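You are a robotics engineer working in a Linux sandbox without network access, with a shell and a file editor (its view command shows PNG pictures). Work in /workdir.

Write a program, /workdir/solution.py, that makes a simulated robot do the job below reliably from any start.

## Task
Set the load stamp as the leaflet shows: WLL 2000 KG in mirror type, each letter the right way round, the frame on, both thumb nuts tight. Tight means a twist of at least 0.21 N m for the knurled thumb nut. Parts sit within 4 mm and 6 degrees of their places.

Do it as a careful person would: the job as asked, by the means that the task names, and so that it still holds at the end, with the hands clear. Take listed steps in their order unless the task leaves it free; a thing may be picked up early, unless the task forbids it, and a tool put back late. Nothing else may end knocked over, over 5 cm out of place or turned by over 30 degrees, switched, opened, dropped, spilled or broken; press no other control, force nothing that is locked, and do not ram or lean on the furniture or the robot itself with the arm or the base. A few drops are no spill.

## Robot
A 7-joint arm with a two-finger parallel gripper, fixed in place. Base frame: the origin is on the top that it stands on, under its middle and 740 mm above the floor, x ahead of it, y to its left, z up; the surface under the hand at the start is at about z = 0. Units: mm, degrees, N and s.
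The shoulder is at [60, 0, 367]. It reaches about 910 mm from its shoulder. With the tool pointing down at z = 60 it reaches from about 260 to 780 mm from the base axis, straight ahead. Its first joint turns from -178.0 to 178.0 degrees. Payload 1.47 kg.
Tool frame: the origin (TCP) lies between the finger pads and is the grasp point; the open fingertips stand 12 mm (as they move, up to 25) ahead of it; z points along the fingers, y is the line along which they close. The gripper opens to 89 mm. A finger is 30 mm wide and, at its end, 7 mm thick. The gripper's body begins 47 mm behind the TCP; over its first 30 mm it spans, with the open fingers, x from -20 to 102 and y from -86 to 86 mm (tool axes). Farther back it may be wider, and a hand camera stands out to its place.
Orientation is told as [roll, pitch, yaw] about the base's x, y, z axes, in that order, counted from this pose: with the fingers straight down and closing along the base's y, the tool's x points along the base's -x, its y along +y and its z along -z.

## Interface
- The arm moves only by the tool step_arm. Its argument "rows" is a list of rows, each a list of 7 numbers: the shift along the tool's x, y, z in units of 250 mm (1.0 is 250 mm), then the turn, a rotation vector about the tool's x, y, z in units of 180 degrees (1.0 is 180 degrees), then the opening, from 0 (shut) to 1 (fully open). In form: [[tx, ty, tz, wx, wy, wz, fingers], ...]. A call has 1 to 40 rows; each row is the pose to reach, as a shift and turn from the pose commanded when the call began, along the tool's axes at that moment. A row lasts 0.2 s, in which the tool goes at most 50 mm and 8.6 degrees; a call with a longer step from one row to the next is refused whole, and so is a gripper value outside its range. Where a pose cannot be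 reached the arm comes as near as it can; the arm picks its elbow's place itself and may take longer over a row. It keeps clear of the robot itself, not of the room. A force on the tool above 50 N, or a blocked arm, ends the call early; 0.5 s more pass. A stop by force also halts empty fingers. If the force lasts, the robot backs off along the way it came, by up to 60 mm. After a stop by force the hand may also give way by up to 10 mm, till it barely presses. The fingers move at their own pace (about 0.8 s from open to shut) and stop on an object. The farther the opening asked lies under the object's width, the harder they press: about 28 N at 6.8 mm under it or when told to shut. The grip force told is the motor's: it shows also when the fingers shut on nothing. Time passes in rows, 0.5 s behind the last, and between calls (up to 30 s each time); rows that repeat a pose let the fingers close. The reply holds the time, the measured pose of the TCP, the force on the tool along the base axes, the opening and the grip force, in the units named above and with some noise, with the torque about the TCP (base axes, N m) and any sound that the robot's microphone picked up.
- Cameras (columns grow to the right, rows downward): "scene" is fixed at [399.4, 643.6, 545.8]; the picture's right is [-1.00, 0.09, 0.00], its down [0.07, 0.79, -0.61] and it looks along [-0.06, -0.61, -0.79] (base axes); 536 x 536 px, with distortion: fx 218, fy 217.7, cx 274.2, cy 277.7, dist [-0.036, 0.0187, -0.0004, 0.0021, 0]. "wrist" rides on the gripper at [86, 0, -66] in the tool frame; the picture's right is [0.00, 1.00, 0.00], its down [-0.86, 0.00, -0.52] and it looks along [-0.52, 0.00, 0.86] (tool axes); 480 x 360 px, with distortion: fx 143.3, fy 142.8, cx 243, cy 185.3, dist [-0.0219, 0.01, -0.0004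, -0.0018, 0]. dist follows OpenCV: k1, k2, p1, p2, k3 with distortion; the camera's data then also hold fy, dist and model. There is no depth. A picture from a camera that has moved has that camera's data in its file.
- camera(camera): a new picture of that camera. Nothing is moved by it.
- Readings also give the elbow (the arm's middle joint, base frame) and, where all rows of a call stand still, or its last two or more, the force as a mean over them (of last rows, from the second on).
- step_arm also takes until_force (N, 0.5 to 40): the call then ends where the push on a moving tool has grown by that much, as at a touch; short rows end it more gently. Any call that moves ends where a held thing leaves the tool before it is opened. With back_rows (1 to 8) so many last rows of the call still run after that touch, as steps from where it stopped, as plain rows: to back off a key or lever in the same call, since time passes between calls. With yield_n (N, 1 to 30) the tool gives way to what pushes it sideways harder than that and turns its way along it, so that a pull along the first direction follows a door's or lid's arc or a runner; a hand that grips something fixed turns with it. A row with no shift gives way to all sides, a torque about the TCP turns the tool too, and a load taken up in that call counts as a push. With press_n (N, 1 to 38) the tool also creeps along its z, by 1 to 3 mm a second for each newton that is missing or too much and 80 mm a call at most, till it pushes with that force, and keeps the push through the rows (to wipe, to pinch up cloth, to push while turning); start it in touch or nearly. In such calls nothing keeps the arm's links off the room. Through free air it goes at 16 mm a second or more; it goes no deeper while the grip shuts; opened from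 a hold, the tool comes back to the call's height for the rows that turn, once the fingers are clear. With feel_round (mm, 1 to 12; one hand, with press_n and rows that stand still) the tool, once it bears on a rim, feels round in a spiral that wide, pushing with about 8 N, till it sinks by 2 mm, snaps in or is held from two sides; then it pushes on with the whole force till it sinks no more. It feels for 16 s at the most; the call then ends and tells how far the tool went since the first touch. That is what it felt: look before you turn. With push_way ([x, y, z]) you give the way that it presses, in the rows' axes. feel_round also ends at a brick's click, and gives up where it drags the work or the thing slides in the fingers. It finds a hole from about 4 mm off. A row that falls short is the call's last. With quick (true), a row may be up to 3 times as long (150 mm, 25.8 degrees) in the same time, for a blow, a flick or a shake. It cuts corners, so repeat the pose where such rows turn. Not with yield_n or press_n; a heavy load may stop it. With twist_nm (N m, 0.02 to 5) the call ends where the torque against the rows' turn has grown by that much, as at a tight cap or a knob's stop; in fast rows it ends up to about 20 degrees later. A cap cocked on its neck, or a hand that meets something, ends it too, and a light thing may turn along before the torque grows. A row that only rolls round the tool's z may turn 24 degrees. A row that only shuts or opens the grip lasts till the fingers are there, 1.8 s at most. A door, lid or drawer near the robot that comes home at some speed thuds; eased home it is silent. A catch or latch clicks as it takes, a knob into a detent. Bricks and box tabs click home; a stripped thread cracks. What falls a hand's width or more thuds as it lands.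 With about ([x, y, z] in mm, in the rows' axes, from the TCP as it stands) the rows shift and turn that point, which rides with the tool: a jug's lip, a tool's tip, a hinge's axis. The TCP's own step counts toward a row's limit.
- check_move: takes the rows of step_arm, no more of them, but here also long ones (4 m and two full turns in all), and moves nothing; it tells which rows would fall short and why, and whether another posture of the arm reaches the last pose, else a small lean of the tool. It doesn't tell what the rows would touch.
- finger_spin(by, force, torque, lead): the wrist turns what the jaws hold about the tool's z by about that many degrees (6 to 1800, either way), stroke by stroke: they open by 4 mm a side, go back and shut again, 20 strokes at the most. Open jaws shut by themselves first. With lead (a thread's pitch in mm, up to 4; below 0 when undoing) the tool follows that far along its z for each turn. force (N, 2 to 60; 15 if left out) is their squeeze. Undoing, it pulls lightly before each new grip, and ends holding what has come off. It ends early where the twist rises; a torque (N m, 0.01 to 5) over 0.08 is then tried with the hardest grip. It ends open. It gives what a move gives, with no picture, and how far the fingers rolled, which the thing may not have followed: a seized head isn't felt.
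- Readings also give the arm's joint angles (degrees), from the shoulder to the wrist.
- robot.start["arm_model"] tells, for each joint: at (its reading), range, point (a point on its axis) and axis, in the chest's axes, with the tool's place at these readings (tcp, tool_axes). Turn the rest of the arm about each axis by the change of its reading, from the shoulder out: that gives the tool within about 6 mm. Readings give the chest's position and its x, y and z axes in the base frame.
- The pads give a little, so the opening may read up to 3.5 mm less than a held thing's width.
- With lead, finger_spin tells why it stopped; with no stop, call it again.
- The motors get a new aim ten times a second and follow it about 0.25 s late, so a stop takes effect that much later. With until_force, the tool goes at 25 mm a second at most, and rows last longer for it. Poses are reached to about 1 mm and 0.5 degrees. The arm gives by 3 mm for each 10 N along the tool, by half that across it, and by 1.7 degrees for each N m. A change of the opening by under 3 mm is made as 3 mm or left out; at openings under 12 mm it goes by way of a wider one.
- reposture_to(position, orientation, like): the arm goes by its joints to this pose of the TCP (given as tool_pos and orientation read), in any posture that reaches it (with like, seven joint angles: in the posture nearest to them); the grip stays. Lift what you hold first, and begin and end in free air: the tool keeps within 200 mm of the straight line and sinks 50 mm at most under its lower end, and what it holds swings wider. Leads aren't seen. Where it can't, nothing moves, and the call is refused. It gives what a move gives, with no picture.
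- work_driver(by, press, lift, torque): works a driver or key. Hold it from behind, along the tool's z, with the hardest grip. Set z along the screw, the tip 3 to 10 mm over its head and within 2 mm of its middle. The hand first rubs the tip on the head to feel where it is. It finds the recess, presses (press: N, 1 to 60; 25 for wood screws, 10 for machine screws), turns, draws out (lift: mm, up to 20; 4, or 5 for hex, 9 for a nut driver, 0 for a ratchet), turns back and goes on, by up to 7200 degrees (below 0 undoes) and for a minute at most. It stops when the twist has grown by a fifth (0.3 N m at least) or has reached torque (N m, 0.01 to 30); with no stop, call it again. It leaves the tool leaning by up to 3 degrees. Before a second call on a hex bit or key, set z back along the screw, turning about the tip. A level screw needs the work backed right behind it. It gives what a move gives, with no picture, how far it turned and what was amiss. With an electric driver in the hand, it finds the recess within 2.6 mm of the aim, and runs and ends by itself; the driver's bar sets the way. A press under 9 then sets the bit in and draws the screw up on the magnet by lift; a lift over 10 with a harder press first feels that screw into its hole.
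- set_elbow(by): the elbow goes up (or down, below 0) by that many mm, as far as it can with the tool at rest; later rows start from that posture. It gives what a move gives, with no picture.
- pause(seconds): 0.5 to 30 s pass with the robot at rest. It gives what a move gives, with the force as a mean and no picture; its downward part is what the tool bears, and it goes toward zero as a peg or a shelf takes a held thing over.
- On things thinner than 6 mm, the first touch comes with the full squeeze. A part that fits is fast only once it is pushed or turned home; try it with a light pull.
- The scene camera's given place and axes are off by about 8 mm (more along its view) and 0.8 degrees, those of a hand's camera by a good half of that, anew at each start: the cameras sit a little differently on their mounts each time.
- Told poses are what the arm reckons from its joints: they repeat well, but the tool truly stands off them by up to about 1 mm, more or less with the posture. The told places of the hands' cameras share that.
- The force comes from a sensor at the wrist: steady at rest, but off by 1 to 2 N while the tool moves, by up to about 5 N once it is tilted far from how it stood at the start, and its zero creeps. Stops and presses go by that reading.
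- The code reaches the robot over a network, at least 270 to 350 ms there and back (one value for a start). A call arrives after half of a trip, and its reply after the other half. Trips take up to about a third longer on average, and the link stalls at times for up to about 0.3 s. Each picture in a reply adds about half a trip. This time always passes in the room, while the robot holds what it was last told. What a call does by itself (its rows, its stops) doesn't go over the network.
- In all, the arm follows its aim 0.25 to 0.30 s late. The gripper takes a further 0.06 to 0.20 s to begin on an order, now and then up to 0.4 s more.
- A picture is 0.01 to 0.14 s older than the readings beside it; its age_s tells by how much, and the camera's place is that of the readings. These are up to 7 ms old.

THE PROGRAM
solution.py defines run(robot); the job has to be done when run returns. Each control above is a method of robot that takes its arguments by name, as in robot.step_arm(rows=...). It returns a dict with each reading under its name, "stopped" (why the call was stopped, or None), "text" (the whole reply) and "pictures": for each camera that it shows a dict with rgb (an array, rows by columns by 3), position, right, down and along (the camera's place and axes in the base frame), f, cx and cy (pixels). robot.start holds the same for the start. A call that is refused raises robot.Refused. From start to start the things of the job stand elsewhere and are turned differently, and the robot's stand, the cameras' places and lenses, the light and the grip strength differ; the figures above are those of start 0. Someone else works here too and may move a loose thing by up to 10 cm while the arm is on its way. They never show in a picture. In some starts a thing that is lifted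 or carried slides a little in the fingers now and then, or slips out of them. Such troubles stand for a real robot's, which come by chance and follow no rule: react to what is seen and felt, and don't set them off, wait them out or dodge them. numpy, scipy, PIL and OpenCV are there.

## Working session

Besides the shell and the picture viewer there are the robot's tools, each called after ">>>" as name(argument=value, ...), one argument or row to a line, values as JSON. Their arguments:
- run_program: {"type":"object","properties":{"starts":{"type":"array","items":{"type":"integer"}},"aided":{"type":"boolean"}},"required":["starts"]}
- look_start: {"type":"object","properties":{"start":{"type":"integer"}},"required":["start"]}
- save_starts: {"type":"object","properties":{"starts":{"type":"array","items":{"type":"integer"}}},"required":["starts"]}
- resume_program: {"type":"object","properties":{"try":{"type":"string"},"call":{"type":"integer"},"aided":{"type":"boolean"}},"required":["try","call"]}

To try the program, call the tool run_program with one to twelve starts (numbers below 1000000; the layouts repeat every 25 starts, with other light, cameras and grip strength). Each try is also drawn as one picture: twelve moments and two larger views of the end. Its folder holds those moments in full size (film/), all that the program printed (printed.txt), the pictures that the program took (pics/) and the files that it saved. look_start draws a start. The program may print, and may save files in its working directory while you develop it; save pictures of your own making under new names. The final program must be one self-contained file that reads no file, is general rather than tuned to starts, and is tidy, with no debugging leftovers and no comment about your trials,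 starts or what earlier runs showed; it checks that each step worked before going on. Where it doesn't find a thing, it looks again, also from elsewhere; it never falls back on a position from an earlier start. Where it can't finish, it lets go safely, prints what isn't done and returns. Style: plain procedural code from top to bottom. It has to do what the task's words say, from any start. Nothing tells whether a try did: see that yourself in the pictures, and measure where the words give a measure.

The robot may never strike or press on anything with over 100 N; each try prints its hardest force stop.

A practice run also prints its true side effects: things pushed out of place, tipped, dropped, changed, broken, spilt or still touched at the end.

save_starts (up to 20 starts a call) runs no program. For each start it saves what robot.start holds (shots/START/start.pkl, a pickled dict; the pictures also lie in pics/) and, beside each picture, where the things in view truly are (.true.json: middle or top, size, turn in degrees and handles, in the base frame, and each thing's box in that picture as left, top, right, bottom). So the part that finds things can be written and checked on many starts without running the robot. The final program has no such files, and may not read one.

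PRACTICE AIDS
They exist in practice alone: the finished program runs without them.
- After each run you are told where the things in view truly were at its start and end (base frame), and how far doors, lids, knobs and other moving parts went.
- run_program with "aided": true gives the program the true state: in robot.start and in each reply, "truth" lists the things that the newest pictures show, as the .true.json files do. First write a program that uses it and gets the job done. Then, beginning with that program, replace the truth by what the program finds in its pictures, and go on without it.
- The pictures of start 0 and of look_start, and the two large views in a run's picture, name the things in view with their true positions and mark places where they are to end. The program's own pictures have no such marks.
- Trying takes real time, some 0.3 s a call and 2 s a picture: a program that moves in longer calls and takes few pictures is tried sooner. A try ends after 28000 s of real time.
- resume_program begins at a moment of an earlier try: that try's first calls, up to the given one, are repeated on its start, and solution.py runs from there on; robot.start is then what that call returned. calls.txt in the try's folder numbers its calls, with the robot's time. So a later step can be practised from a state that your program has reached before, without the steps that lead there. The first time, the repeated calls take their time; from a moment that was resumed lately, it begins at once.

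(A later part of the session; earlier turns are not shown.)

View /tmp/end_732.png

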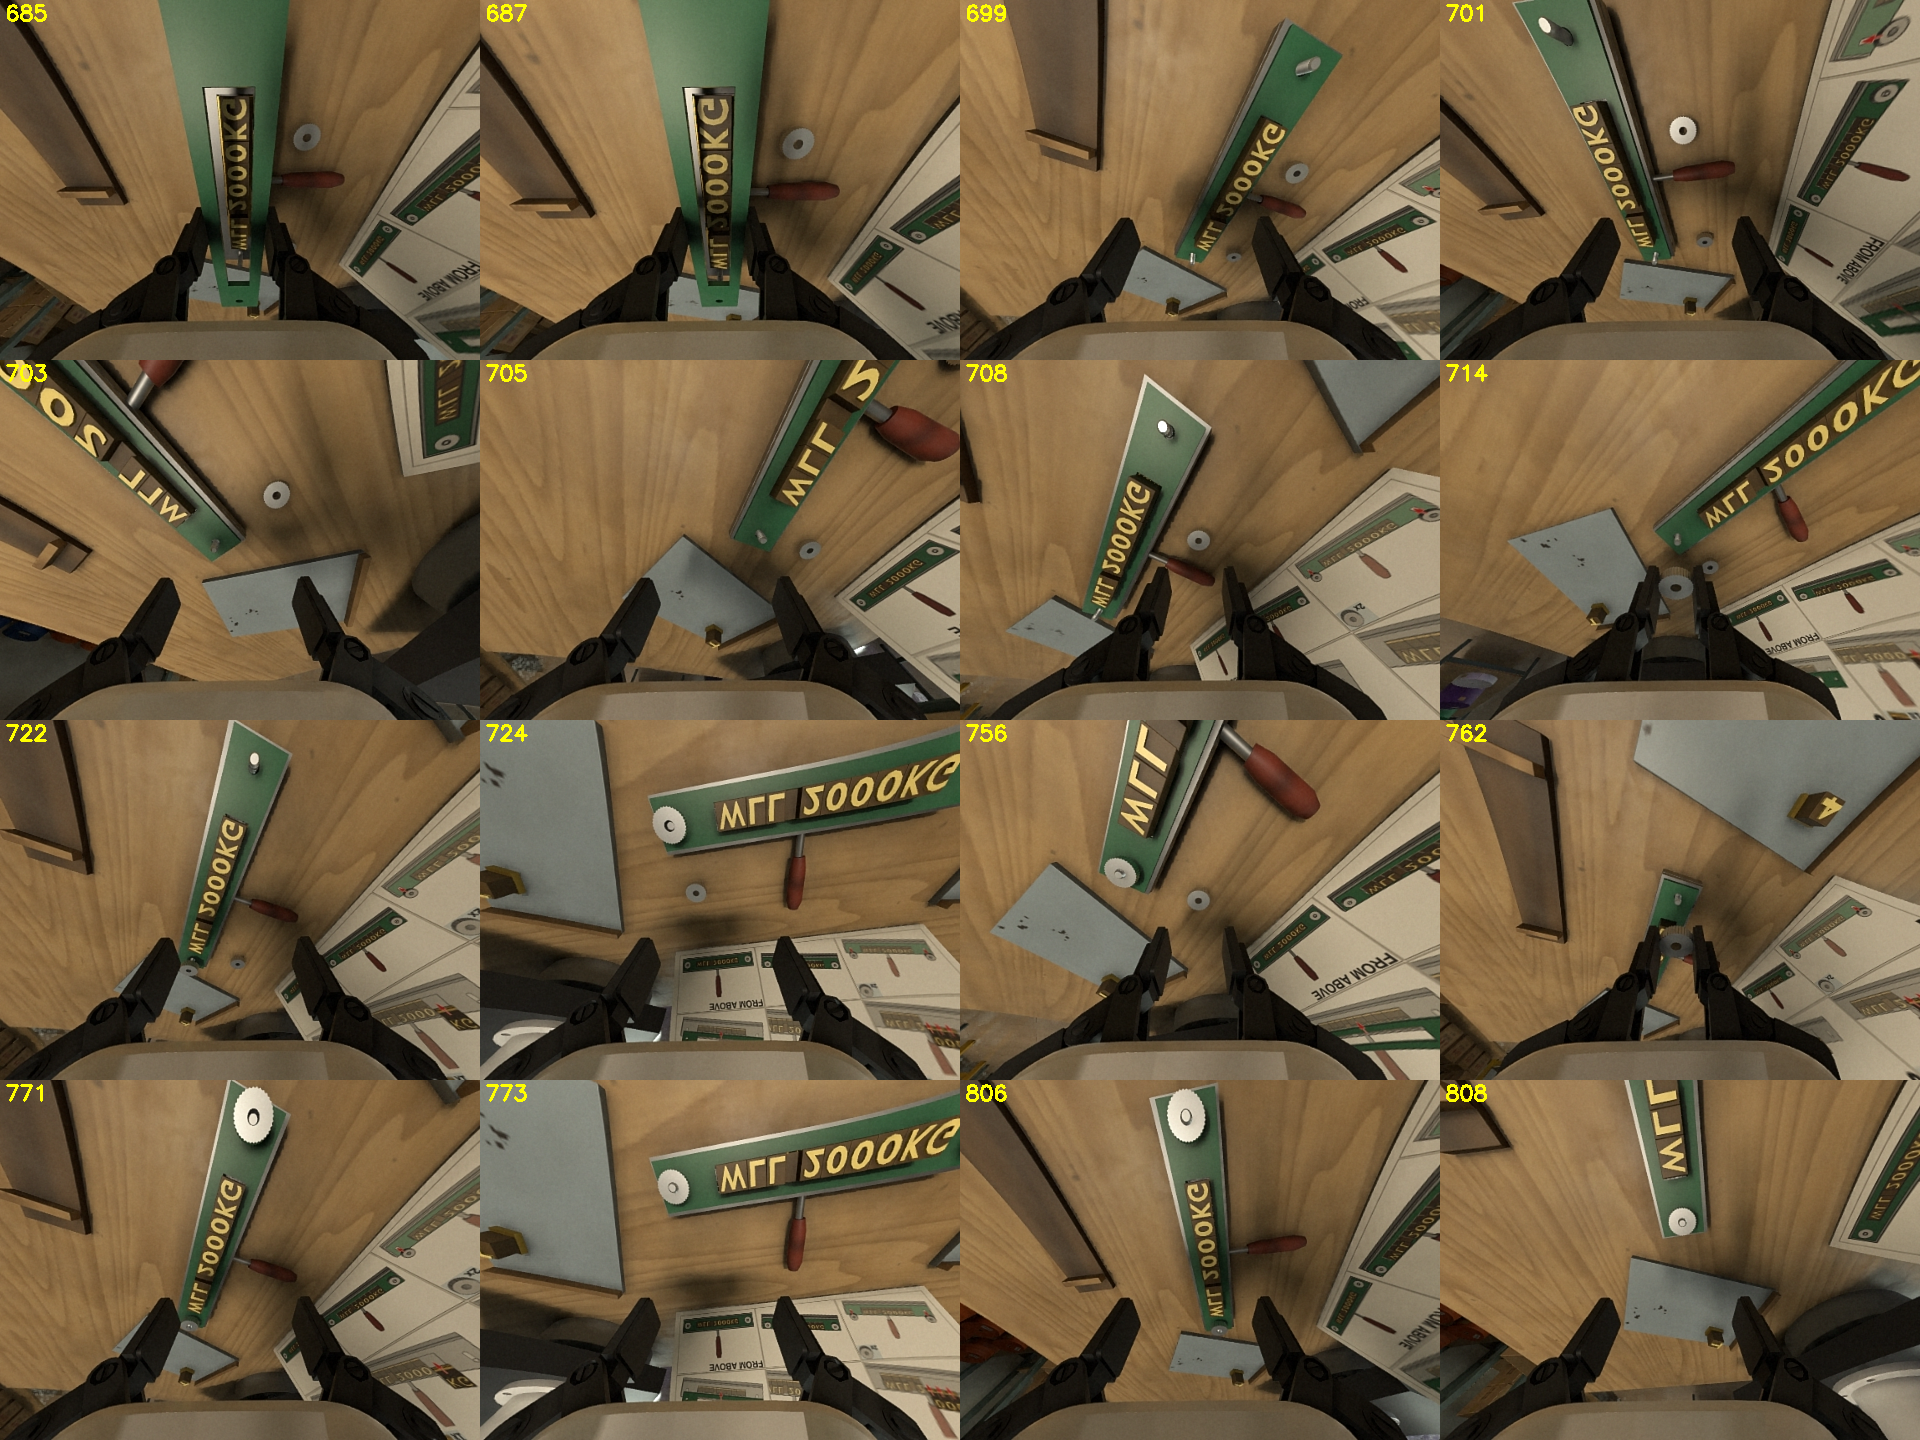

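View /tmp/end_737.png

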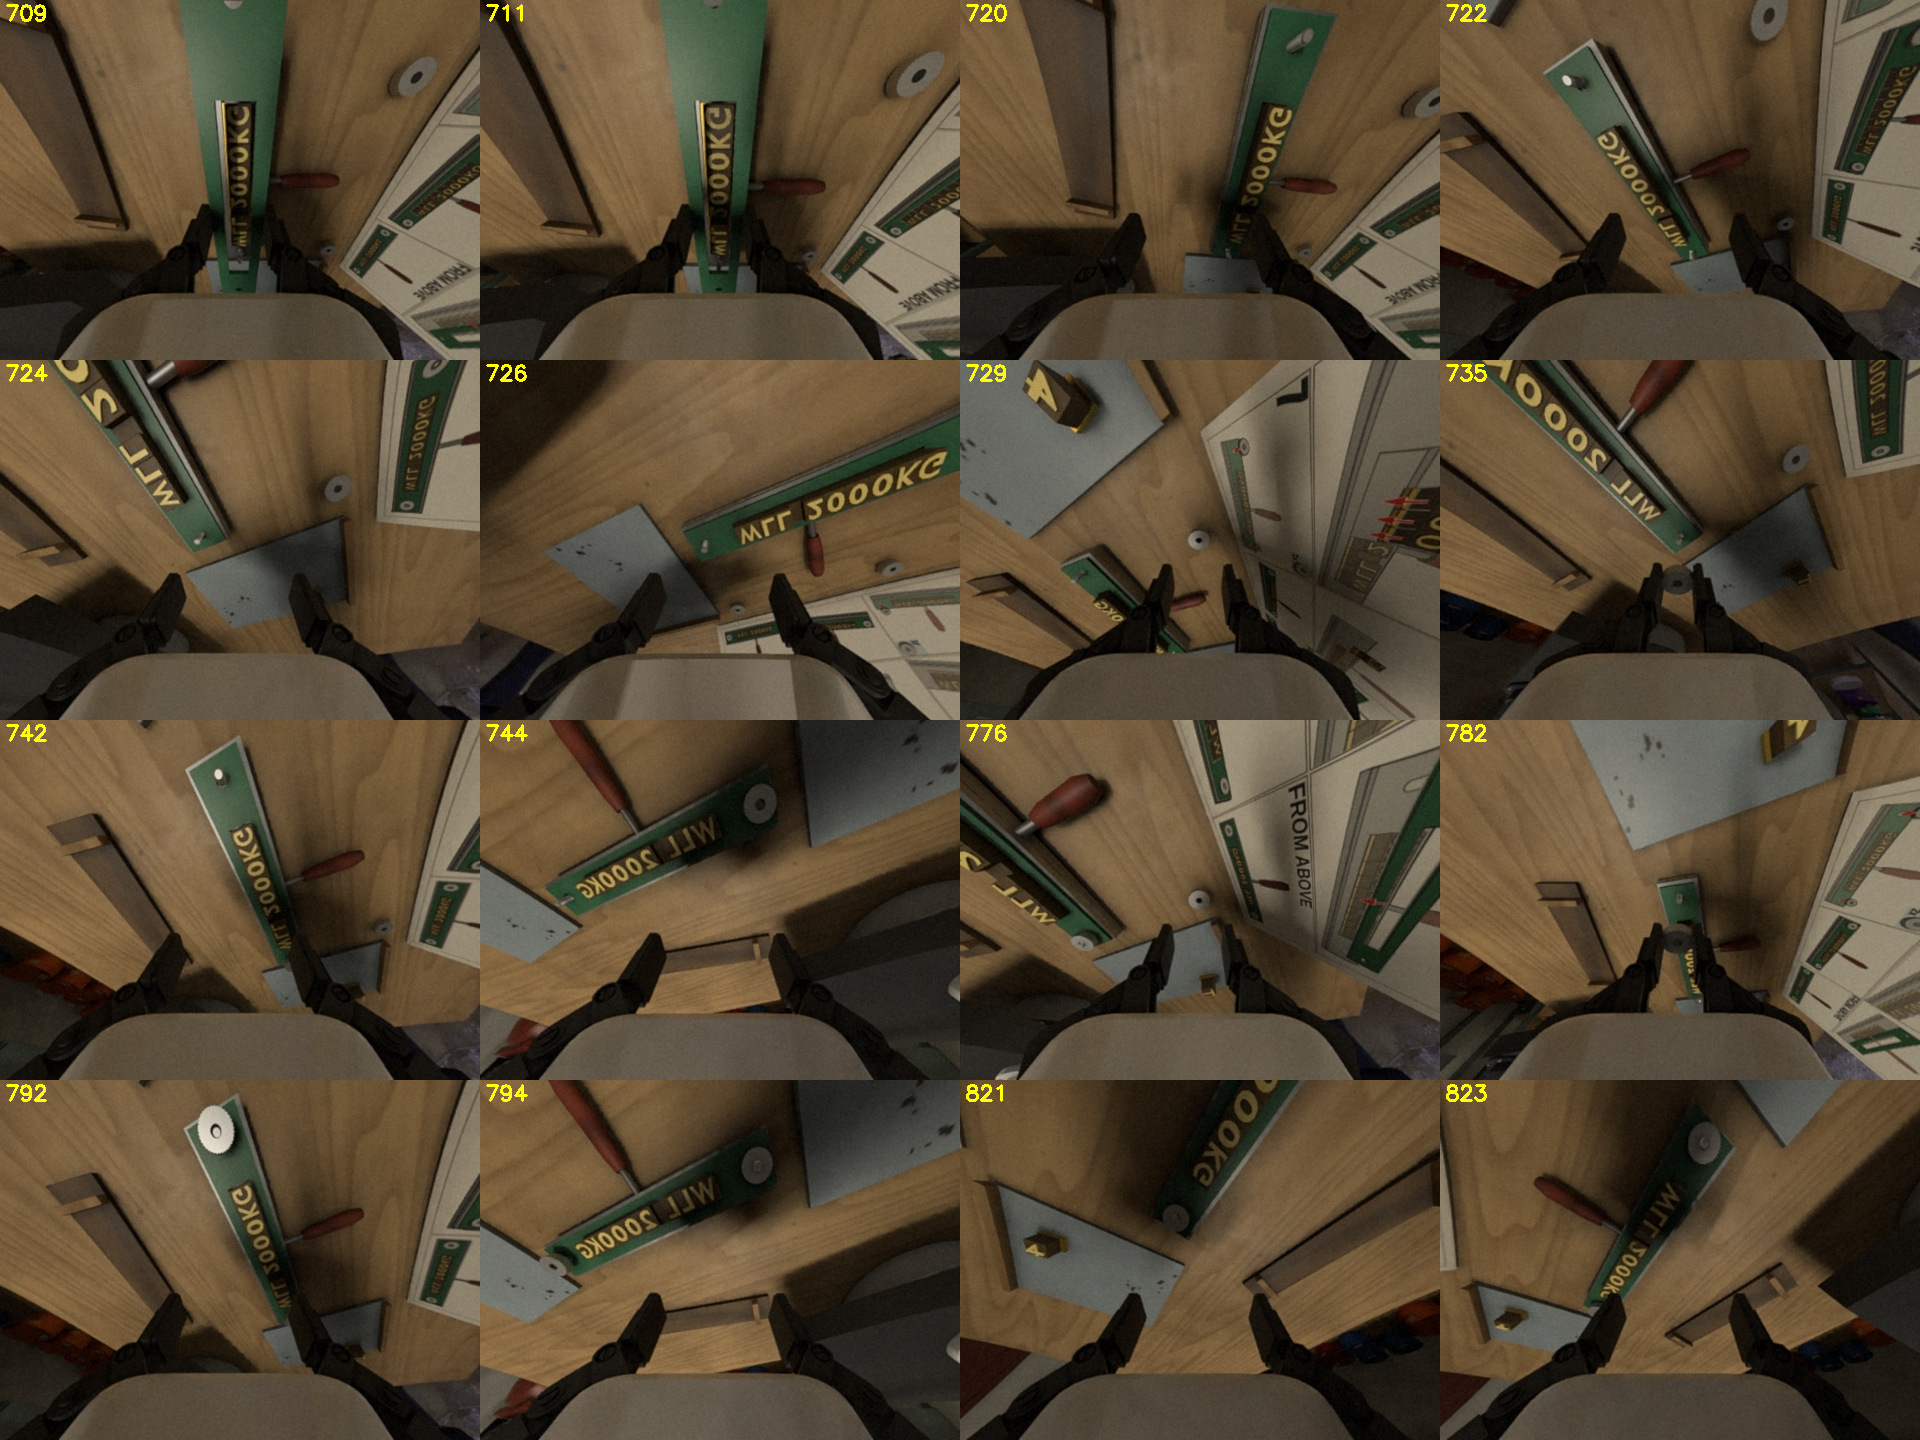

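View /tmp/end_741.png

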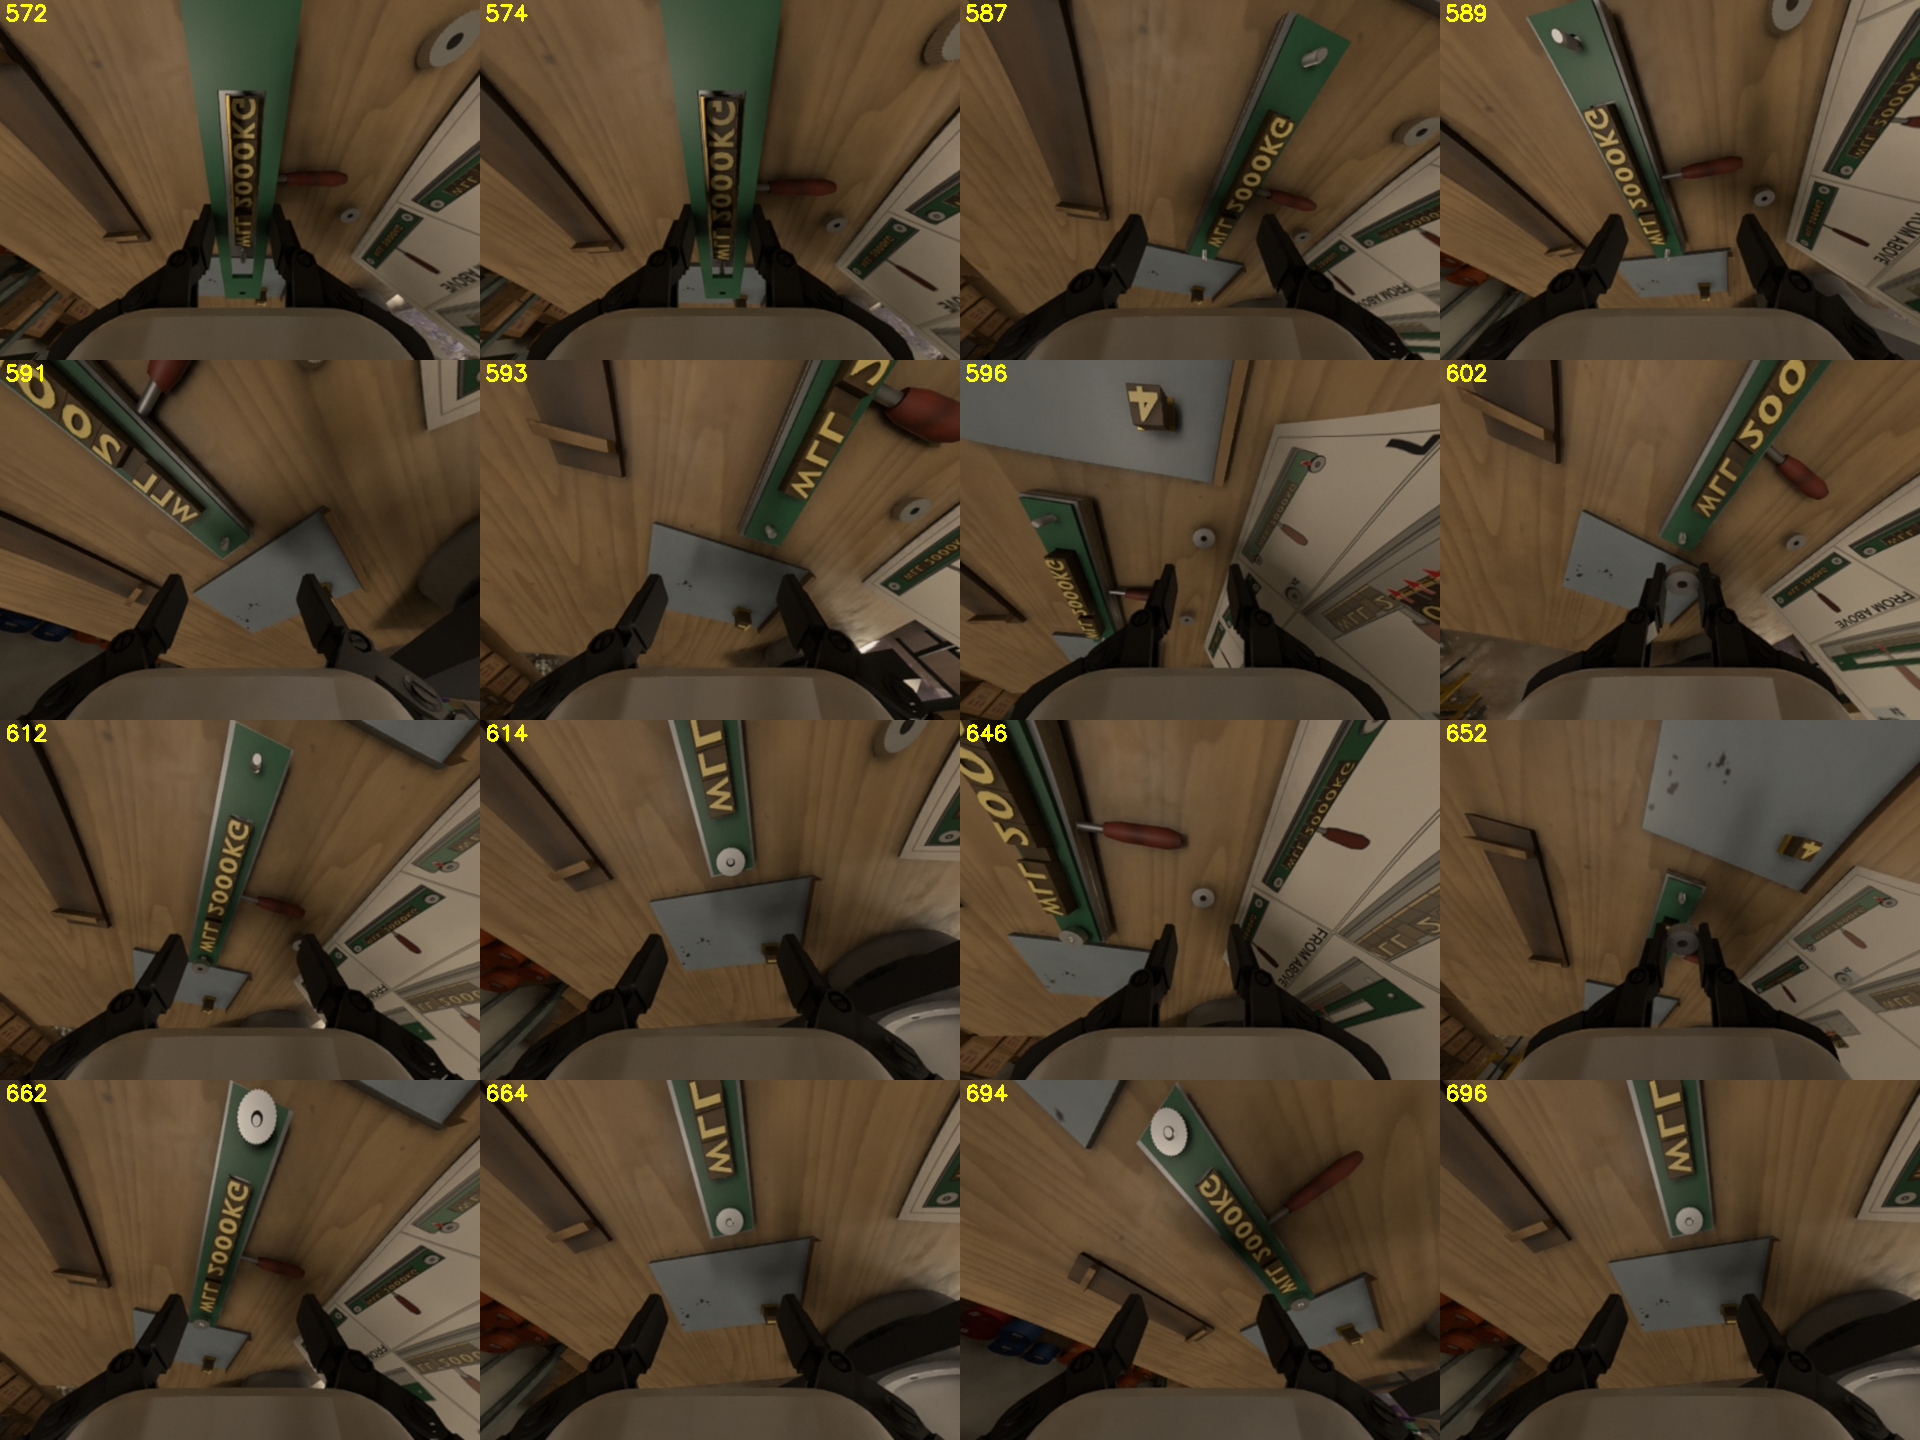

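>>> run_program(
  starts=[742,743,744,745,746,747,748,749,750,751,752,753],
)

```text
start 742: the program ran to its end; ended at 1731 s after 692 calls; force stops 0; side effects: none; picture: runs/035_start742/film.png
truly, at the start (base frame, mm): letter w block middle [727.0, -263.0, 24.0], turned -107.0 degrees; letter l block middle [336.0, -295.0, 15.0], turned 54.0 degrees; letter l block middle [578.0, -36.0, 15.0], turned 145.0 degrees; blank block middle [109.0, -399.0, 6.0], turned 83.0 degrees; figure two block middle [83.0, -256.0, 24.0], turned 108.0 degrees; zero block middle [652.0, -121.0, 24.0], turned -25.0 degrees; zero block middle [385.0, -295.0, 15.0], turned -170.0 degrees; zero block middle [441.0, -302.0, 15.0], turned 17.0 degrees; kilogram block middle [848.0, -217.0, 16.0], turned -13.0 degrees; clamp frame middle [441.0, -397.0, 24.0], turned 4.0 degrees; knurled thumb nut middle [243.0, -37.0, 7.0], turned -158.0 degrees; knurled thumb nut middle [476.0, -18.0, 7.0], turned -121.0 degrees; frame rest middle [441.0, -397.0, 11.0], turned 4.0 degrees; type board middle [139.0, -249.0, 11.0], turned 14.0 degrees; figure four block middle [165.0, -186.0, 24.0], turned 21.0 degrees; type holder middle [405.0, -141.0, 22.0], turned 6.0 degrees
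truly, at the end (base frame, mm): letter w block middle [485.0, -182.0, 30.0], turned 6.0 degrees; letter l block middle [465.0, -184.0, 30.0], turned 6.0 degrees; letter l block middle [449.0, -186.0, 30.0], turned 6.0 degrees; blank block middle [435.0, -187.0, 26.0], turned 6.0 degrees; figure two block middle [420.0, -189.0, 30.0], turned 6.0 degrees; zero block middle [364.0, -194.0, 30.0], turned -174.0 degrees; zero block middle [402.0, -190.0, 30.0], turned -174.0 degrees; zero block middle [383.0, -193.0, 30.0], turned -174.0 degrees; kilogram block middle [339.0, -197.0, 30.0], turned 6.0 degrees; clamp frame middle [410.0, -189.0, 25.0], turned 6.0 degrees; knurled thumb nut middle [281.0, -203.0, 35.0], turned -152.0 degrees; knurled thumb nut middle [538.0, -177.0, 34.0], turned 87.0 degrees; type holder middle [405.0, -141.0, 22.0], turned 6.0 degrees; type board middle [731.0, -204.0, 11.0], turned -1.0 degrees; letter t block middle [771.0, -150.0, 24.0], turned -7.0 degrees; frame rest middle [441.0, -397.0, 11.0], turned 4.0 degrees
Trouble in setting block 4 (blank): the fingers did not close on the blank.
The stamp is set and both nuts are tight.

start 743: the program ran to its end; ended at 1670 s after 682 calls; force stops 0; side effects: none; picture: runs/035_start743/film.png
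truly, at the start (base frame, mm): letter w block middle [518.0, 145.0, 15.0], turned 105.0 degrees; letter l block middle [523.0, 318.0, 15.0], turned -18.0 degrees; letter l block middle [436.0, 32.0, 24.0], turned 142.0 degrees; blank block middle [452.0, 612.0, 20.0], turned 14.0 degrees; figure two block middle [386.0, 681.0, 24.0], turned -160.0 degrees; zero block middle [272.0, -33.0, 24.0], turned -125.0 degrees; zero block middle [293.0, 668.0, 24.0], turned -16.0 degrees; zero block middle [335.0, -80.0, 10.0], turned 96.0 degrees; kilogram block middle [424.0, -124.0, 15.0], turned -12.0 degrees; clamp frame middle [202.0, 341.0, 24.0], turned -103.0 degrees; knurled thumb nut middle [298.0, 432.0, 7.0], turned -152.0 degrees; knurled thumb nut middle [427.0, 216.0, 7.0], turned -132.0 degrees; letter t block middle [393.0, -15.0, 24.0], turned -105.0 degrees; type board middle [345.0, 33.0, 11.0], turned -100.0 degrees; leaflet middle [661.0, 224.0, 133.0], turned -94.0 degrees; type holder middle [405.0, 295.0, 22.0], turned -95.0 degrees
truly, at the end (base frame, mm): letter w block middle [350.0, 224.0, 30.0], turned -95.0 degrees; letter l block middle [353.0, 261.0, 30.0], turned -95.0 degrees; letter l block middle [352.0, 245.0, 30.0], turned -95.0 degrees; blank block middle [355.0, 275.0, 26.0], turned -95.0 degrees; figure two block middle [356.0, 290.0, 30.0], turned -95.0 degrees; zero block middle [359.0, 327.0, 30.0], turned 85.0 degrees; zero block middle [357.0, 308.0, 30.0], turned 85.0 degrees; zero block middle [361.0, 346.0, 30.0], turned 85.0 degrees; kilogram block middle [363.0, 371.0, 30.0], turned -95.0 degrees; clamp frame middle [357.0, 300.0, 25.0], turned -95.0 degrees; knurled thumb nut middle [345.0, 171.0, 34.0], turned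 34.0 degrees; knurled thumb nut middle [367.0, 428.0, 35.0], turned -57.0 degrees; type holder middle [405.0, 295.0, 22.0], turned -95.0 degrees; type board middle [345.0, 33.0, 11.0], turned -100.0 degrees; letter t block middle [393.0, -15.0, 24.0], turned -105.0 degrees; frame rest middle [202.0, 340.0, 11.0], turned -103.0 degrees
The stamp is set and both nuts are tight.

start 744: the program ran to its end; ended at 1550 s after 639 calls; force stops 0; side effects: none; picture: runs/035_start744/film.png
truly, at the start (base frame, mm): letter w block middle [367.0, 87.0, 24.0], turned 98.0 degrees; letter l block middle [340.0, 767.0, 15.0], turned -41.0 degrees; letter l block middle [230.0, 7.0, 24.0], turned 34.0 degrees; blank block middle [491.0, 428.0, 11.0], turned -123.0 degrees; figure two block middle [466.0, 330.0, 15.0], turned 166.0 degrees; zero block middle [439.0, -21.0, 15.0], turned 73.0 degrees; zero block middle [188.0, 600.0, 15.0], turned -66.0 degrees; zero block middle [202.0, -41.0, 15.0], turned -37.0 degrees; kilogram block middle [308.0, 130.0, 24.0], turned -72.0 degrees; clamp frame middle [119.0, 373.0, 24.0], turned -113.0 degrees; knurled thumb nut middle [387.0, 419.0, 7.0], turned -114.0 degrees; knurled thumb nut middle [463.0, 198.0, 7.0], turned -85.0 degrees; type holder middle [360.0, 336.0, 22.0], turned -95.0 degrees; frame rest middle [119.0, 373.0, 11.0], turned -113.0 degrees; type board middle [275.0, 86.0, 11.0], turned -92.0 degrees; letter t block middle [328.0, 44.0, 24.0], turned -98.0 degrees
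truly, at the end (base frame, mm): letter w block middle [305.0, 264.0, 30.0], turned -95.0 degrees; letter l block middle [307.0, 285.0, 30.0], turned -95.0 degrees; letter l block middle [308.0, 301.0, 30.0], turned -95.0 degrees; blank block middle [310.0, 315.0, 26.0], turned -95.0 degrees; figure two block middle [311.0, 330.0, 30.0], turned -95.0 degrees; zero block middle [314.0, 367.0, 30.0], turned -95.0 degrees; zero block middle [312.0, 348.0, 30.0], turned -95.0 degrees; zero block middle [315.0, 386.0, 30.0], turned -95.0 degrees; kilogram block middle [318.0, 412.0, 30.0], turned -95.0 degrees; clamp frame middle [312.0, 340.0, 25.0], turned -95.0 degrees; knurled thumb nut middle [300.0, 212.0, 34.0], turned 90.0 degrees; knurled thumb nut middle [322.0, 469.0, 35.0], turned -19.0 degrees; type holder middle [360.0, 336.0, 22.0], turned -95.0 degrees; type board middle [275.0, 86.0, 11.0], turned -92.0 degrees; letter t block middle [328.0, 44.0, 24.0], turned -98.0 degrees; frame rest middle [120.0, 373.0, 11.0], turned -113.0 degrees
Trouble in setting block 7 (0): the fingers did not close on the 0.
The stamp is set and both nuts are tight.

start 745: the program ran to its end; ended at 1790 s after 694 calls; force stops 0; side effects: none; picture: runs/035_start745/film.png
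truly, at the start (base frame, mm): letter w block middle [385.0, 93.0, 24.0], turned 103.0 degrees; letter l block middle [266.0, 312.0, 15.0], turned -24.0 degrees; letter l block middle [497.0, 94.0, 15.0], turned -97.0 degrees; blank block middle [392.0, 724.0, 6.0], turned -50.0 degrees; figure two block middle [260.0, 649.0, 9.0], turned 172.0 degrees; zero block middle [330.0, 73.0, 24.0], turned -38.0 degrees; zero block middle [206.0, 562.0, 15.0], turned -117.0 degrees; zero block middle [210.0, -58.0, 24.0], turned 7.0 degrees; kilogram block middle [261.0, 371.0, 15.0], turned -107.0 degrees; clamp frame middle [148.0, 350.0, 24.0], turned -97.0 degrees; knurled thumb nut middle [533.0, 437.0, 7.0], turned -136.0 degrees; knurled thumb nut middle [497.0, 262.0, 7.0], turned -109.0 degrees; letter t block middle [354.0, -31.0, 24.0], turned -94.0 degrees; type board middle [298.0, 7.0, 11.0], turned -88.0 degrees; type holder middle [403.0, 310.0, 22.0], turned -94.0 degrees; frame rest middle [148.0, 350.0, 11.0], turned -97.0 degrees
truly, at the end (base frame, mm): letter w block middle [349.0, 238.0, 30.0], turned -94.0 degrees; letter l block middle [351.0, 275.0, 30.0], turned -94.0 degrees; letter l block middle [350.0, 259.0, 30.0], turned -94.0 degrees; blank block middle [352.0, 289.0, 26.0], turned 86.0 degrees; figure two block middle [353.0, 304.0, 30.0], turned -94.0 degrees; zero block middle [356.0, 341.0, 30.0], turned 86.0 degrees; zero block middle [354.0, 322.0, 30.0], turned 86.0 degrees; zero block middle [357.0, 360.0, 30.0], turned -94.0 degrees; kilogram block middle [359.0, 385.0, 30.0], turned -94.0 degrees; clamp frame middle [354.0, 314.0, 25.0], turned -94.0 degrees; knurled thumb nut middle [344.0, 185.0, 34.0], turned 61.0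 degrees; knurled thumb nut middle [363.0, 443.0, 35.0], turned -27.0 degrees; type holder middle [402.0, 310.0, 22.0], turned -94.0 degrees; type board middle [298.0, 7.0, 11.0], turned -88.0 degrees; letter t block middle [354.0, -31.0, 24.0], turned -94.0 degrees; frame rest middle [148.0, 350.0, 11.0], turned -97.0 degrees
The stamp is set and both nuts are tight.

start 746: the program ran to its end; ended at 1734 s after 710 calls; force stops 0; side effects: none; picture: runs/035_start746/film.png
truly, at the start (base frame, mm): letter w block middle [234.0, 90.0, 24.0], turned 86.0 degrees; letter l block middle [102.0, 681.0, 24.0], turned -34.0 degrees; letter l block middle [300.0, -36.0, 8.0], turned 59.0 degrees; blank block middle [170.0, 561.0, 20.0], turned -76.0 degrees; figure two block middle [365.0, 564.0, 15.0], turned -84.0 degrees; zero block middle [298.0, 121.0, 24.0], turned 78.0 degrees; zero block middle [252.0, 515.0, 13.0], turned 5.0 degrees; zero block middle [368.0, -69.0, 15.0], turned -55.0 degrees; kilogram block middle [331.0, 204.0, 13.0], turned -9.0 degrees; clamp frame middle [101.0, 355.0, 24.0], turned -85.0 degrees; knurled thumb nut middle [420.0, 279.0, 7.0], turned -114.0 degrees; knurled thumb nut middle [362.0, 277.0, 7.0], turned -88.0 degrees; frame rest middle [101.0, 355.0, 11.0], turned -85.0 degrees; type holder middle [302.0, 346.0, 22.0], turned -92.0 degrees; figure four block middle [253.0, 590.0, 24.0], turned -91.0 degrees; type board middle [204.0, 637.0, 11.0], turned -98.0 degrees
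truly, at the end (base frame, mm): letter w block middle [251.0, 272.0, 30.0], turned -92.0 degrees; letter l block middle [251.0, 293.0, 30.0], turned -92.0 degrees; letter l block middle [252.0, 309.0, 30.0], turned -92.0 degrees; blank block middle [252.0, 323.0, 26.0], turned 88.0 degrees; figure two block middle [253.0, 337.0, 30.0], turned -92.0 degrees; zero block middle [254.0, 375.0, 30.0], turned -92.0 degrees; zero block middle [254.0, 394.0, 30.0], turned 88.0 degrees; zero block middle [253.0, 356.0, 30.0], turned 88.0 degrees; kilogram block middle [255.0, 419.0, 30.0], turned -92.0 degrees; clamp frame middle [254.0, 347.0, 25.0], turned -92.0 degrees; knurled thumb nut middle [257.0, 477.0, 35.0], turned -26.0 degrees; knurled thumb nut middle [249.0, 219.0, 34.0], turned 151.0 degrees; type holder middle [302.0, 346.0, 22.0], turned -92.0 degrees; type board middle [294.0, 76.0, 11.0], turned -92.0 degrees; letter t block middle [348.0, 34.0, 24.0], turned -98.0 degrees; frame rest middle [101.0, 355.0, 11.0], turned -85.0 degrees
The stamp is set and both nuts are tight.

start 747: the program ran to its end; ended at 1466 s after 564 calls; force stops 0; side effects: none; picture: runs/035_start747/film.png
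truly, at the start (base frame, mm): letter w block middle [266.0, -201.0, 24.0], turned -160.0 degrees; letter l block middle [613.0, 186.0, 24.0], turned -6.0 degrees; letter l block middle [268.0, -261.0, 24.0], turned 7.0 degrees; blank block middle [675.0, 185.0, 20.0], turned 142.0 degrees; figure two block middle [554.0, 268.0, 15.0], turned 112.0 degrees; zero block middle [159.0, -322.0, 24.0], turned 155.0 degrees; zero block middle [629.0, -39.0, 10.0], turned -152.0 degrees; zero block middle [284.0, -24.0, 15.0], turned 88.0 degrees; kilogram block middle [105.0, -284.0, 24.0], turned -38.0 degrees; clamp frame middle [356.0, 162.0, 24.0], turned -123.0 degrees; knurled thumb nut middle [571.0, -114.0, 7.0], turned 143.0 degrees; knurled thumb nut middle [495.0, -187.0, 7.0], turned -166.0 degrees; frame rest middle [356.0, 162.0, 11.0], turned -123.0 degrees; type holder middle [450.0, -76.0, 22.0], turned -136.0 degrees; figure four block middle [670.0, 27.0, 24.0], turned -128.0 degrees; type board middle [659.0, 94.0, 11.0], turned -135.0 degrees
truly, at the end (base frame, mm): letter w block middle [360.0, -92.0, 30.0], turned -137.0 degrees; letter l block middle [376.0, -78.0, 30.0], turned -137.0 degrees; letter l block middle [388.0, -67.0, 30.0], turned -137.0 degrees; blank block middle [398.0, -57.0, 26.0], turned -137.0 degrees; figure two block middle [408.0, -47.0, 30.0], turned -136.0 degrees; zero block middle [421.0, -35.0, 30.0], turned 44.0 degrees; zero block middle [449.0, -8.0, 30.0], turned 44.0 degrees; zero block middle [435.0, -21.0, 30.0], turned -136.0 degrees; kilogram block middle [468.0, 9.0, 30.0], turned -136.0 degrees; clamp frame middle [416.0, -40.0, 25.0], turned -137.0 degrees; knurled thumb nut middle [322.0, -129.0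, 34.0], turned -34.0 degrees; knurled thumb nut middle [509.0, 49.0, 35.0], turned -132.0 degrees; type holder middle [449.0, -75.0, 22.0], turned -136.0 degrees; type board middle [172.0, -244.0, 11.0], turned -111.0 degrees; letter t block middle [210.0, -300.0, 24.0], turned -117.0 degrees; frame rest middle [356.0, 162.0, 11.0], turned -123.0 degrees
The stamp is set and both nuts are tight.

start 748: the program ran to its end; ended at 1713 s after 673 calls; force stops 0; side effects: none; picture: runs/035_start748/film.png
truly, at the start (base frame, mm): letter w block middle [791.0, 202.0, 24.0], turned 159.0 degrees; letter l block middle [89.0, 467.0, 15.0], turned 22.0 degrees; letter l block middle [653.0, 171.0, 24.0], turned 58.0 degrees; blank block middle [49.0, 333.0, 16.0], turned 99.0 degrees; figure two block middle [166.0, 138.0, 15.0], turned 46.0 degrees; zero block middle [500.0, 419.0, 15.0], turned -107.0 degrees; zero block middle [318.0, 422.0, 15.0], turned -33.0 degrees; zero block middle [444.0, 183.0, 15.0], turned -170.0 degrees; kilogram block middle [718.0, 204.0, 24.0], turned 31.0 degrees; clamp frame middle [375.0, 85.0, 24.0], turned -16.0 degrees; knurled thumb nut middle [307.0, 363.0, 7.0], turned 5.0 degrees; knurled thumb nut middle [571.0, 307.0, 7.0], turned 5.0 degrees; figure four block middle [182.0, 391.0, 24.0], turned 11.0 degrees; leaflet middle [411.0, 561.0, 133.0], turned -3.0 degrees; type board middle [147.0, 333.0, 11.0], turned 5.0 degrees; type holder middle [418.0, 303.0, 22.0], turned -5.0 degrees
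truly, at the end (base frame, mm): letter w block middle [490.0, 247.0, 30.0], turned -5.0 degrees; letter l block middle [453.0, 250.0, 30.0], turned -5.0 degrees; letter l block middle [469.0, 249.0, 30.0], turned -5.0 degrees; blank block middle [439.0, 252.0, 26.0], turned 175.0 degrees; figure two block middle [424.0, 253.0, 30.0], turned -5.0 degrees; zero block middle [387.0, 256.0, 30.0], turned -5.0 degrees; zero block middle [406.0, 254.0, 30.0], turned -5.0 degrees; zero block middle [368.0, 258.0, 30.0], turned -5.0 degrees; kilogram block middle [343.0, 260.0, 30.0], turned -5.0 degrees; clamp frame middle [413.0, 254.0, 25.0], turned -5.0 degrees; knurled thumb nut middle [285.0, 265.0, 35.0], turned 35.0 degrees; knurled thumb nut middle [542.0, 243.0, 34.0], turned -97.0 degrees; type holder middle [418.0, 303.0, 22.0], turned -5.0 degrees; type board middle [708.0, 204.0, 11.0], turned -20.0 degrees; letter t block middle [764.0, 242.0, 24.0], turned -26.0 degrees; frame rest middle [375.0, 85.0, 11.0], turned -16.0 degrees
Trouble in tightening the first nut: the fingers did not close on the nut.
The stamp is set and both nuts are tight.

start 749: the program ran to its end; ended at 1654 s after 675 calls; force stops 0; side effects: none; picture: runs/035_start749/film.png
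truly, at the start (base frame, mm): letter w block middle [355.0, -186.0, 15.0], turned -153.0 degrees; letter l block middle [590.0, 373.0, 20.0], turned 117.0 degrees; letter l block middle [444.0, 63.0, 8.0], turned 25.0 degrees; blank block middle [620.0, 495.0, 11.0], turned -96.0 degrees; figure two block middle [538.0, 466.0, 15.0], turned 177.0 degrees; zero block middle [247.0, -98.0, 15.0], turned 112.0 degrees; zero block middle [676.0, 327.0, 24.0], turned -103.0 degrees; zero block middle [396.0, -103.0, 24.0], turned 130.0 degrees; kilogram block middle [430.0, 0.0, 24.0], turned 44.0 degrees; clamp frame middle [372.0, 290.0, 24.0], turned -127.0 degrees; knurled thumb nut middle [711.0, 195.0, 7.0], turned -124.0 degrees; knurled thumb nut middle [615.0, -3.0, 7.0], turned 65.0 degrees; type board middle [423.0, -51.0, 11.0], turned -130.0 degrees; letter t block middle [440.0, -117.0, 24.0], turned -135.0 degrees; type holder middle [594.0, 158.0, 22.0], turned -130.0 degrees; frame rest middle [372.0, 290.0, 11.0], turned -127.0 degrees
truly, at the end (base frame, mm): letter w block middle [507.0, 130.0, 30.0], turned -130.0 degrees; letter l block middle [521.0, 147.0, 30.0], turned -130.0 degrees; letter l block middle [531.0, 159.0, 30.0], turned -130.0 degrees; blank block middle [540.0, 170.0, 26.0], turned 50.0 degrees; figure two block middle [550.0, 181.0, 30.0], turned -130.0 degrees; zero block middle [585.0, 224.0, 30.0], turned -130.0 degrees; zero block middle [561.0, 195.0, 30.0], turned -130.0 degrees; zero block middle [573.0, 210.0, 30.0], turned -130.0 degrees; kilogram block middle [602.0, 244.0, 30.0], turned -129.0 degrees; clamp frame middle [556.0, 188.0, 25.0], turned -130.0 degrees; knurled thumb nut middle [474.0, 90.0, 34.0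], turned 24.0 degrees; knurled thumb nut middle [638.0, 289.0, 35.0], turned 115.0 degrees; type holder middle [594.0, 158.0, 22.0], turned -130.0 degrees; type board middle [423.0, -51.0, 11.0], turned -130.0 degrees; letter t block middle [440.0, -117.0, 24.0], turned -135.0 degrees; frame rest middle [372.0, 290.0, 11.0], turned -127.0 degrees
Trouble in setting block 3 (L): the L has slipped in the fingers.
Trouble in setting block 7 (0): the 0 has slipped in the fingers.
The stamp is set and both nuts are tight.

start 750: the program ran to its end; ended at 5771 s after 2929 calls; force stops 0; side effects: none; picture: runs/035_start750/film.png
truly, at the start (base frame, mm): letter w block middle [308.0, -47.0, 24.0], turned -43.0 degrees; letter l block middle [246.0, 255.0, 15.0], turned 84.0 degrees; letter l block middle [491.0, 278.0, 15.0], turned 84.0 degrees; blank block middle [237.0, 501.0, 20.0], turned -133.0 degrees; figure two block middle [53.0, 245.0, 15.0], turned 55.0 degrees; zero block middle [451.0, -19.0, 15.0], turned -161.0 degrees; zero block middle [259.0, 337.0, 15.0], turned 101.0 degrees; zero block middle [285.0, -102.0, 24.0], turned -51.0 degrees; kilogram block middle [259.0, 45.0, 24.0], turned 95.0 degrees; clamp frame middle [175.0, 276.0, 24.0], turned -88.0 degrees; knurled thumb nut middle [432.0, 393.0, 7.0], turned -65.0 degrees; knurled thumb nut middle [492.0, 180.0, 7.0], turned 51.0 degrees; leaflet middle [632.0, 279.0, 133.0], turned -91.0 degrees; type holder middle [373.0, 269.0, 22.0], turned -90.0 degrees; letter t block middle [365.0, -67.0, 24.0], turned -99.0 degrees; type board middle [312.0, -24.0, 11.0], turned -93.0 degrees
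truly, at the end (base frame, mm): letter w block middle [324.0, 193.0, 30.0], turned -90.0 degrees; letter l block middle [324.0, 214.0, 30.0], turned -90.0 degrees; letter l block middle [324.0, 230.0, 30.0], turned -90.0 degrees; blank block middle [324.0, 244.0, 26.0], turned 90.0 degrees; zero block middle [451.0, -19.0, 15.0], turned -161.0 degrees; zero block middle [259.0, 337.0, 15.0], turned 101.0 degrees; zero block middle [285.0, -102.0, 24.0], turned -51.0 degrees; kilogram block middle [259.0, 45.0, 24.0], turned 95.0 degrees; clamp frame middle [175.0, 276.0, 24.0], turned -88.0 degrees; knurled thumb nut middle [432.0, 393.0, 7.0], turned -65.0 degrees; knurled thumb nut middle [492.0, 180.0, 7.0], turned 51.0 degrees
Trouble in setting block 2 (L): the L has slipped in the fingers.
Trouble in setting block 5 (2): the fingers did not close on the 2.
Trouble in setting block 5 (2): no 2 is to be found.
Trouble in setting block 5 (2): no 2 is to be found.
Trouble in setting block 5 (2): no 2 is to be found.
Trouble in setting block 5 (2): no 2 is to be found.
Trouble in setting block 5 (2): no 2 is to be found.
Trouble in setting block 5 (2): no 2 is to be found.
Trouble in setting block 5 (2): no 2 is to be found.
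Trouble in setting block 5 (2): no 2 is to be found.
Trouble in setting block 5 (2): no 2 is to be found.
Trouble in setting block 5 (2): no 2 is to be found.
Trouble in setting block 5 (2): no 2 is to be found.
Trouble in setting block 5 (2): no 2 is to be found.
Trouble in setting block 5 (2): no 2 is to be found.
Trouble in setting block 5 (2): no 2 is to be found.
Trouble in setting block 5 (2): no 2 is to be found.
Not done: setting block 5 (2), setting block 6 (0), setting block 7 (0), setting block 8 (0), setting block 9 (KG), putting the frame on, tightening the first nut, tightening the second nut, trying the first nut again.

start 751: the program ran to its end; ended at 1526 s after 588 calls; force stops 0; side effects: none; picture: runs/035_start751/film.png
truly, at the start (base frame, mm): letter w block middle [420.0, 47.0, 24.0], turned 47.0 degrees; letter l block middle [432.0, 319.0, 15.0], turned -7.0 degrees; letter l block middle [454.0, 175.0, 15.0], turned -118.0 degrees; blank block middle [204.0, 692.0, 11.0], turned 97.0 degrees; figure two block middle [189.0, 268.0, 15.0], turned 57.0 degrees; zero block middle [436.0, -77.0, 15.0], turned 96.0 degrees; zero block middle [171.0, 407.0, 15.0], turned -43.0 degrees; zero block middle [183.0, -20.0, 15.0], turned 110.0 degrees; kilogram block middle [346.0, 99.0, 24.0], turned 43.0 degrees; clamp frame middle [98.0, 340.0, 24.0], turned -80.0 degrees; knurled thumb nut middle [452.0, 263.0, 7.0], turned 98.0 degrees; knurled thumb nut middle [384.0, 174.0, 7.0], turned -75.0 degrees; frame rest middle [98.0, 340.0, 11.0], turned -80.0 degrees; type holder middle [330.0, 288.0, 22.0], turned -86.0 degrees; type board middle [310.0, 557.0, 11.0], turned -86.0 degrees; figure four block middle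 [368.0, 521.0, 24.0], turned -79.0 degrees
truly, at the end (base frame, mm): letter w block middle [287.0, 208.0, 30.0], turned -86.0 degrees; letter l block middle [284.0, 245.0, 30.0], turned -86.0 degrees; letter l block middle [285.0, 229.0, 30.0], turned -86.0 degrees; blank block middle [283.0, 259.0, 26.0], turned 94.0 degrees; figure two block middle [282.0, 274.0, 30.0], turned -86.0 degrees; zero block middle [279.0, 311.0, 30.0], turned -86.0 degrees; zero block middle [280.0, 292.0, 30.0], turned -86.0 degrees; zero block middle [277.0, 330.0, 30.0], turned -86.0 degrees; kilogram block middle [275.0, 355.0, 30.0], turned -86.0 degrees; clamp frame middle [282.0, 284.0, 25.0], turned -86.0 degrees; knurled thumb nut middle [271.0, 413.0, 35.0], turned 107.0 degrees; knurled thumb nut middle [290.0, 155.0, 34.0], turned 160.0 degrees; type holder middle [329.0, 288.0, 22.0], turned -86.0 degrees; type board middle [351.0, 19.0, 11.0], turned -86.0 degrees; letter t block middle [409.0, -17.0, 24.0], turned -92.0 degrees; frame rest middle [97.0, 340.0, 11.0], turned -80.0 degrees
Trouble in setting block 3 (L): the fingers did not close on the L.
The stamp is set and both nuts are tight.

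start 752: the program ran to its end; ended at 1558 s after 608 calls; force stops 0; side effects: none; picture: runs/035_start752/film.png
truly, at the start (base frame, mm): letter w block middle [466.0, -84.0, 15.0], turned 168.0 degrees; letter l block middle [629.0, 390.0, 19.0], turned -42.0 degrees; letter l block middle [368.0, 161.0, 15.0], turned -162.0 degrees; blank block middle [459.0, 354.0, 11.0], turned 67.0 degrees; figure two block middle [542.0, 359.0, 20.0], turned -108.0 degrees; zero block middle [118.0, -214.0, 15.0], turned 61.0 degrees; zero block middle [677.0, 354.0, 15.0], turned 49.0 degrees; zero block middle [312.0, -172.0, 24.0], turned 112.0 degrees; kilogram block middle [429.0, -131.0, 15.0], turned 45.0 degrees; clamp frame middle [294.0, 192.0, 24.0], turned -134.0 degrees; knurled thumb nut middle [453.0, 240.0, 7.0], turned 141.0 degrees; knurled thumb nut middle [374.0, -60.0, 7.0], turned -162.0 degrees; leaflet middle [649.0, -110.0, 133.0], turned -133.0 degrees; letter t block middle [277.0, -232.0, 24.0], turned -140.0 degrees; type board middle [266.0, -165.0, 11.0], turned -134.0 degrees; type holder middle [444.0, 56.0, 22.0], turned -133.0 degrees
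truly, at the end (base frame, mm): letter w block middle [356.0, 34.0, 30.0], turned -133.0 degrees; letter l block middle [381.0, 61.0, 30.0], turned -133.0 degrees; letter l block middle [370.0, 50.0, 30.0], turned -133.0 degrees; blank block middle [391.0, 71.0, 26.0], turned 47.0 degrees; figure two block middle [400.0, 83.0, 30.0], turned -133.0 degrees; zero block middle [439.0, 124.0, 30.0], turned -133.0 degrees; zero block middle [426.0, 110.0, 30.0], turned 47.0 degrees; zero block middle [413.0, 96.0, 30.0], turned -133.0 degrees; kilogram block middle [456.0, 142.0, 30.0], turned -133.0 degrees; clamp frame middle [407.0, 89.0, 25.0], turned -133.0 degrees; knurled thumb nut middle [320.0, -5.0, 34.0], turned -46.0 degrees; knurled thumb nut middle [495.0, 184.0, 35.0], turned -80.0 degrees; type holder middle [443.0, 57.0, 22.0], turned -133.0 degrees; type board middle [266.0, -165.0, 11.0], turned -134.0 degrees; frame rest middle [294.0, 192.0, 11.0], turned -134.0 degrees; letter t block middle [277.0, -232.0, 24.0], turned -140.0 degrees
The stamp is set and both nuts are tight.

start 753: the program ran to its end; ended at 1890 s after 690 calls; force stops 0; side effects: none; picture: runs/035_start753/film.png
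truly, at the start (base frame, mm): letter w block middle [362.0, 276.0, 15.0], turned -77.0 degrees; letter l block middle [425.0, 715.0, 15.0], turned 37.0 degrees; letter l block middle [363.0, 349.0, 15.0], turned 104.0 degrees; blank block middle [73.0, 665.0, 11.0], turned -64.0 degrees; figure two block middle [35.0, 623.0, 15.0], turned -62.0 degrees; zero block middle [219.0, -70.0, 15.0], turned 107.0 degrees; zero block middle [172.0, 751.0, 15.0], turned 100.0 degrees; zero block middle [352.0, 177.0, 24.0], turned -73.0 degrees; kilogram block middle [128.0, 437.0, 15.0], turned -172.0 degrees; clamp frame middle [-6.0, 401.0, 24.0], turned -72.0 degrees; knurled thumb nut middle [297.0, 416.0, 7.0], turned -67.0 degrees; knurled thumb nut middle [273.0, 304.0, 7.0], turned -90.0 degrees; frame rest middle [-6.0, 401.0, 11.0], turned -72.0 degrees; type holder middle [248.0, 353.0, 22.0], turned -92.0 degrees
truly, at the end (base frame, mm): letter w block middle [197.0, 279.0, 30.0], turned -92.0 degrees; letter l block middle [198.0, 316.0, 30.0], turned -92.0 degrees; letter l block middle [198.0, 300.0, 30.0], turned -92.0 degrees; blank block middle [199.0, 330.0, 26.0], turned -92.0 degrees; figure two block middle [199.0, 345.0, 30.0], turned -92.0 degrees; zero block middle [201.0, 382.0, 30.0], turned -92.0 degrees; zero block middle [201.0, 401.0, 30.0], turned -92.0 degrees; zero block middle [200.0, 363.0, 30.0], turned 88.0 degrees; kilogram block middle [203.0, 427.0, 30.0], turned -92.0 degrees; clamp frame middle [200.0, 355.0, 25.0], turned -92.0 degrees; knurled thumb nut middle [194.0, 226.0, 34.0], turned 169.0 degrees; knurled thumb nut middle [205.0, 484.0, 35.0], turned -48.0 degrees; type holder middle [248.0, 353.0, 22.0], turned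 -92.0 degrees; type board middle [258.0, 95.0, 11.0], turned -91.0 degrees; letter t block middle [313.0, 54.0, 24.0], turned -97.0 degrees; frame rest middle [-5.0, 401.0, 11.0], turned -72.0 degrees
The stamp is set and both nuts are tight.
```

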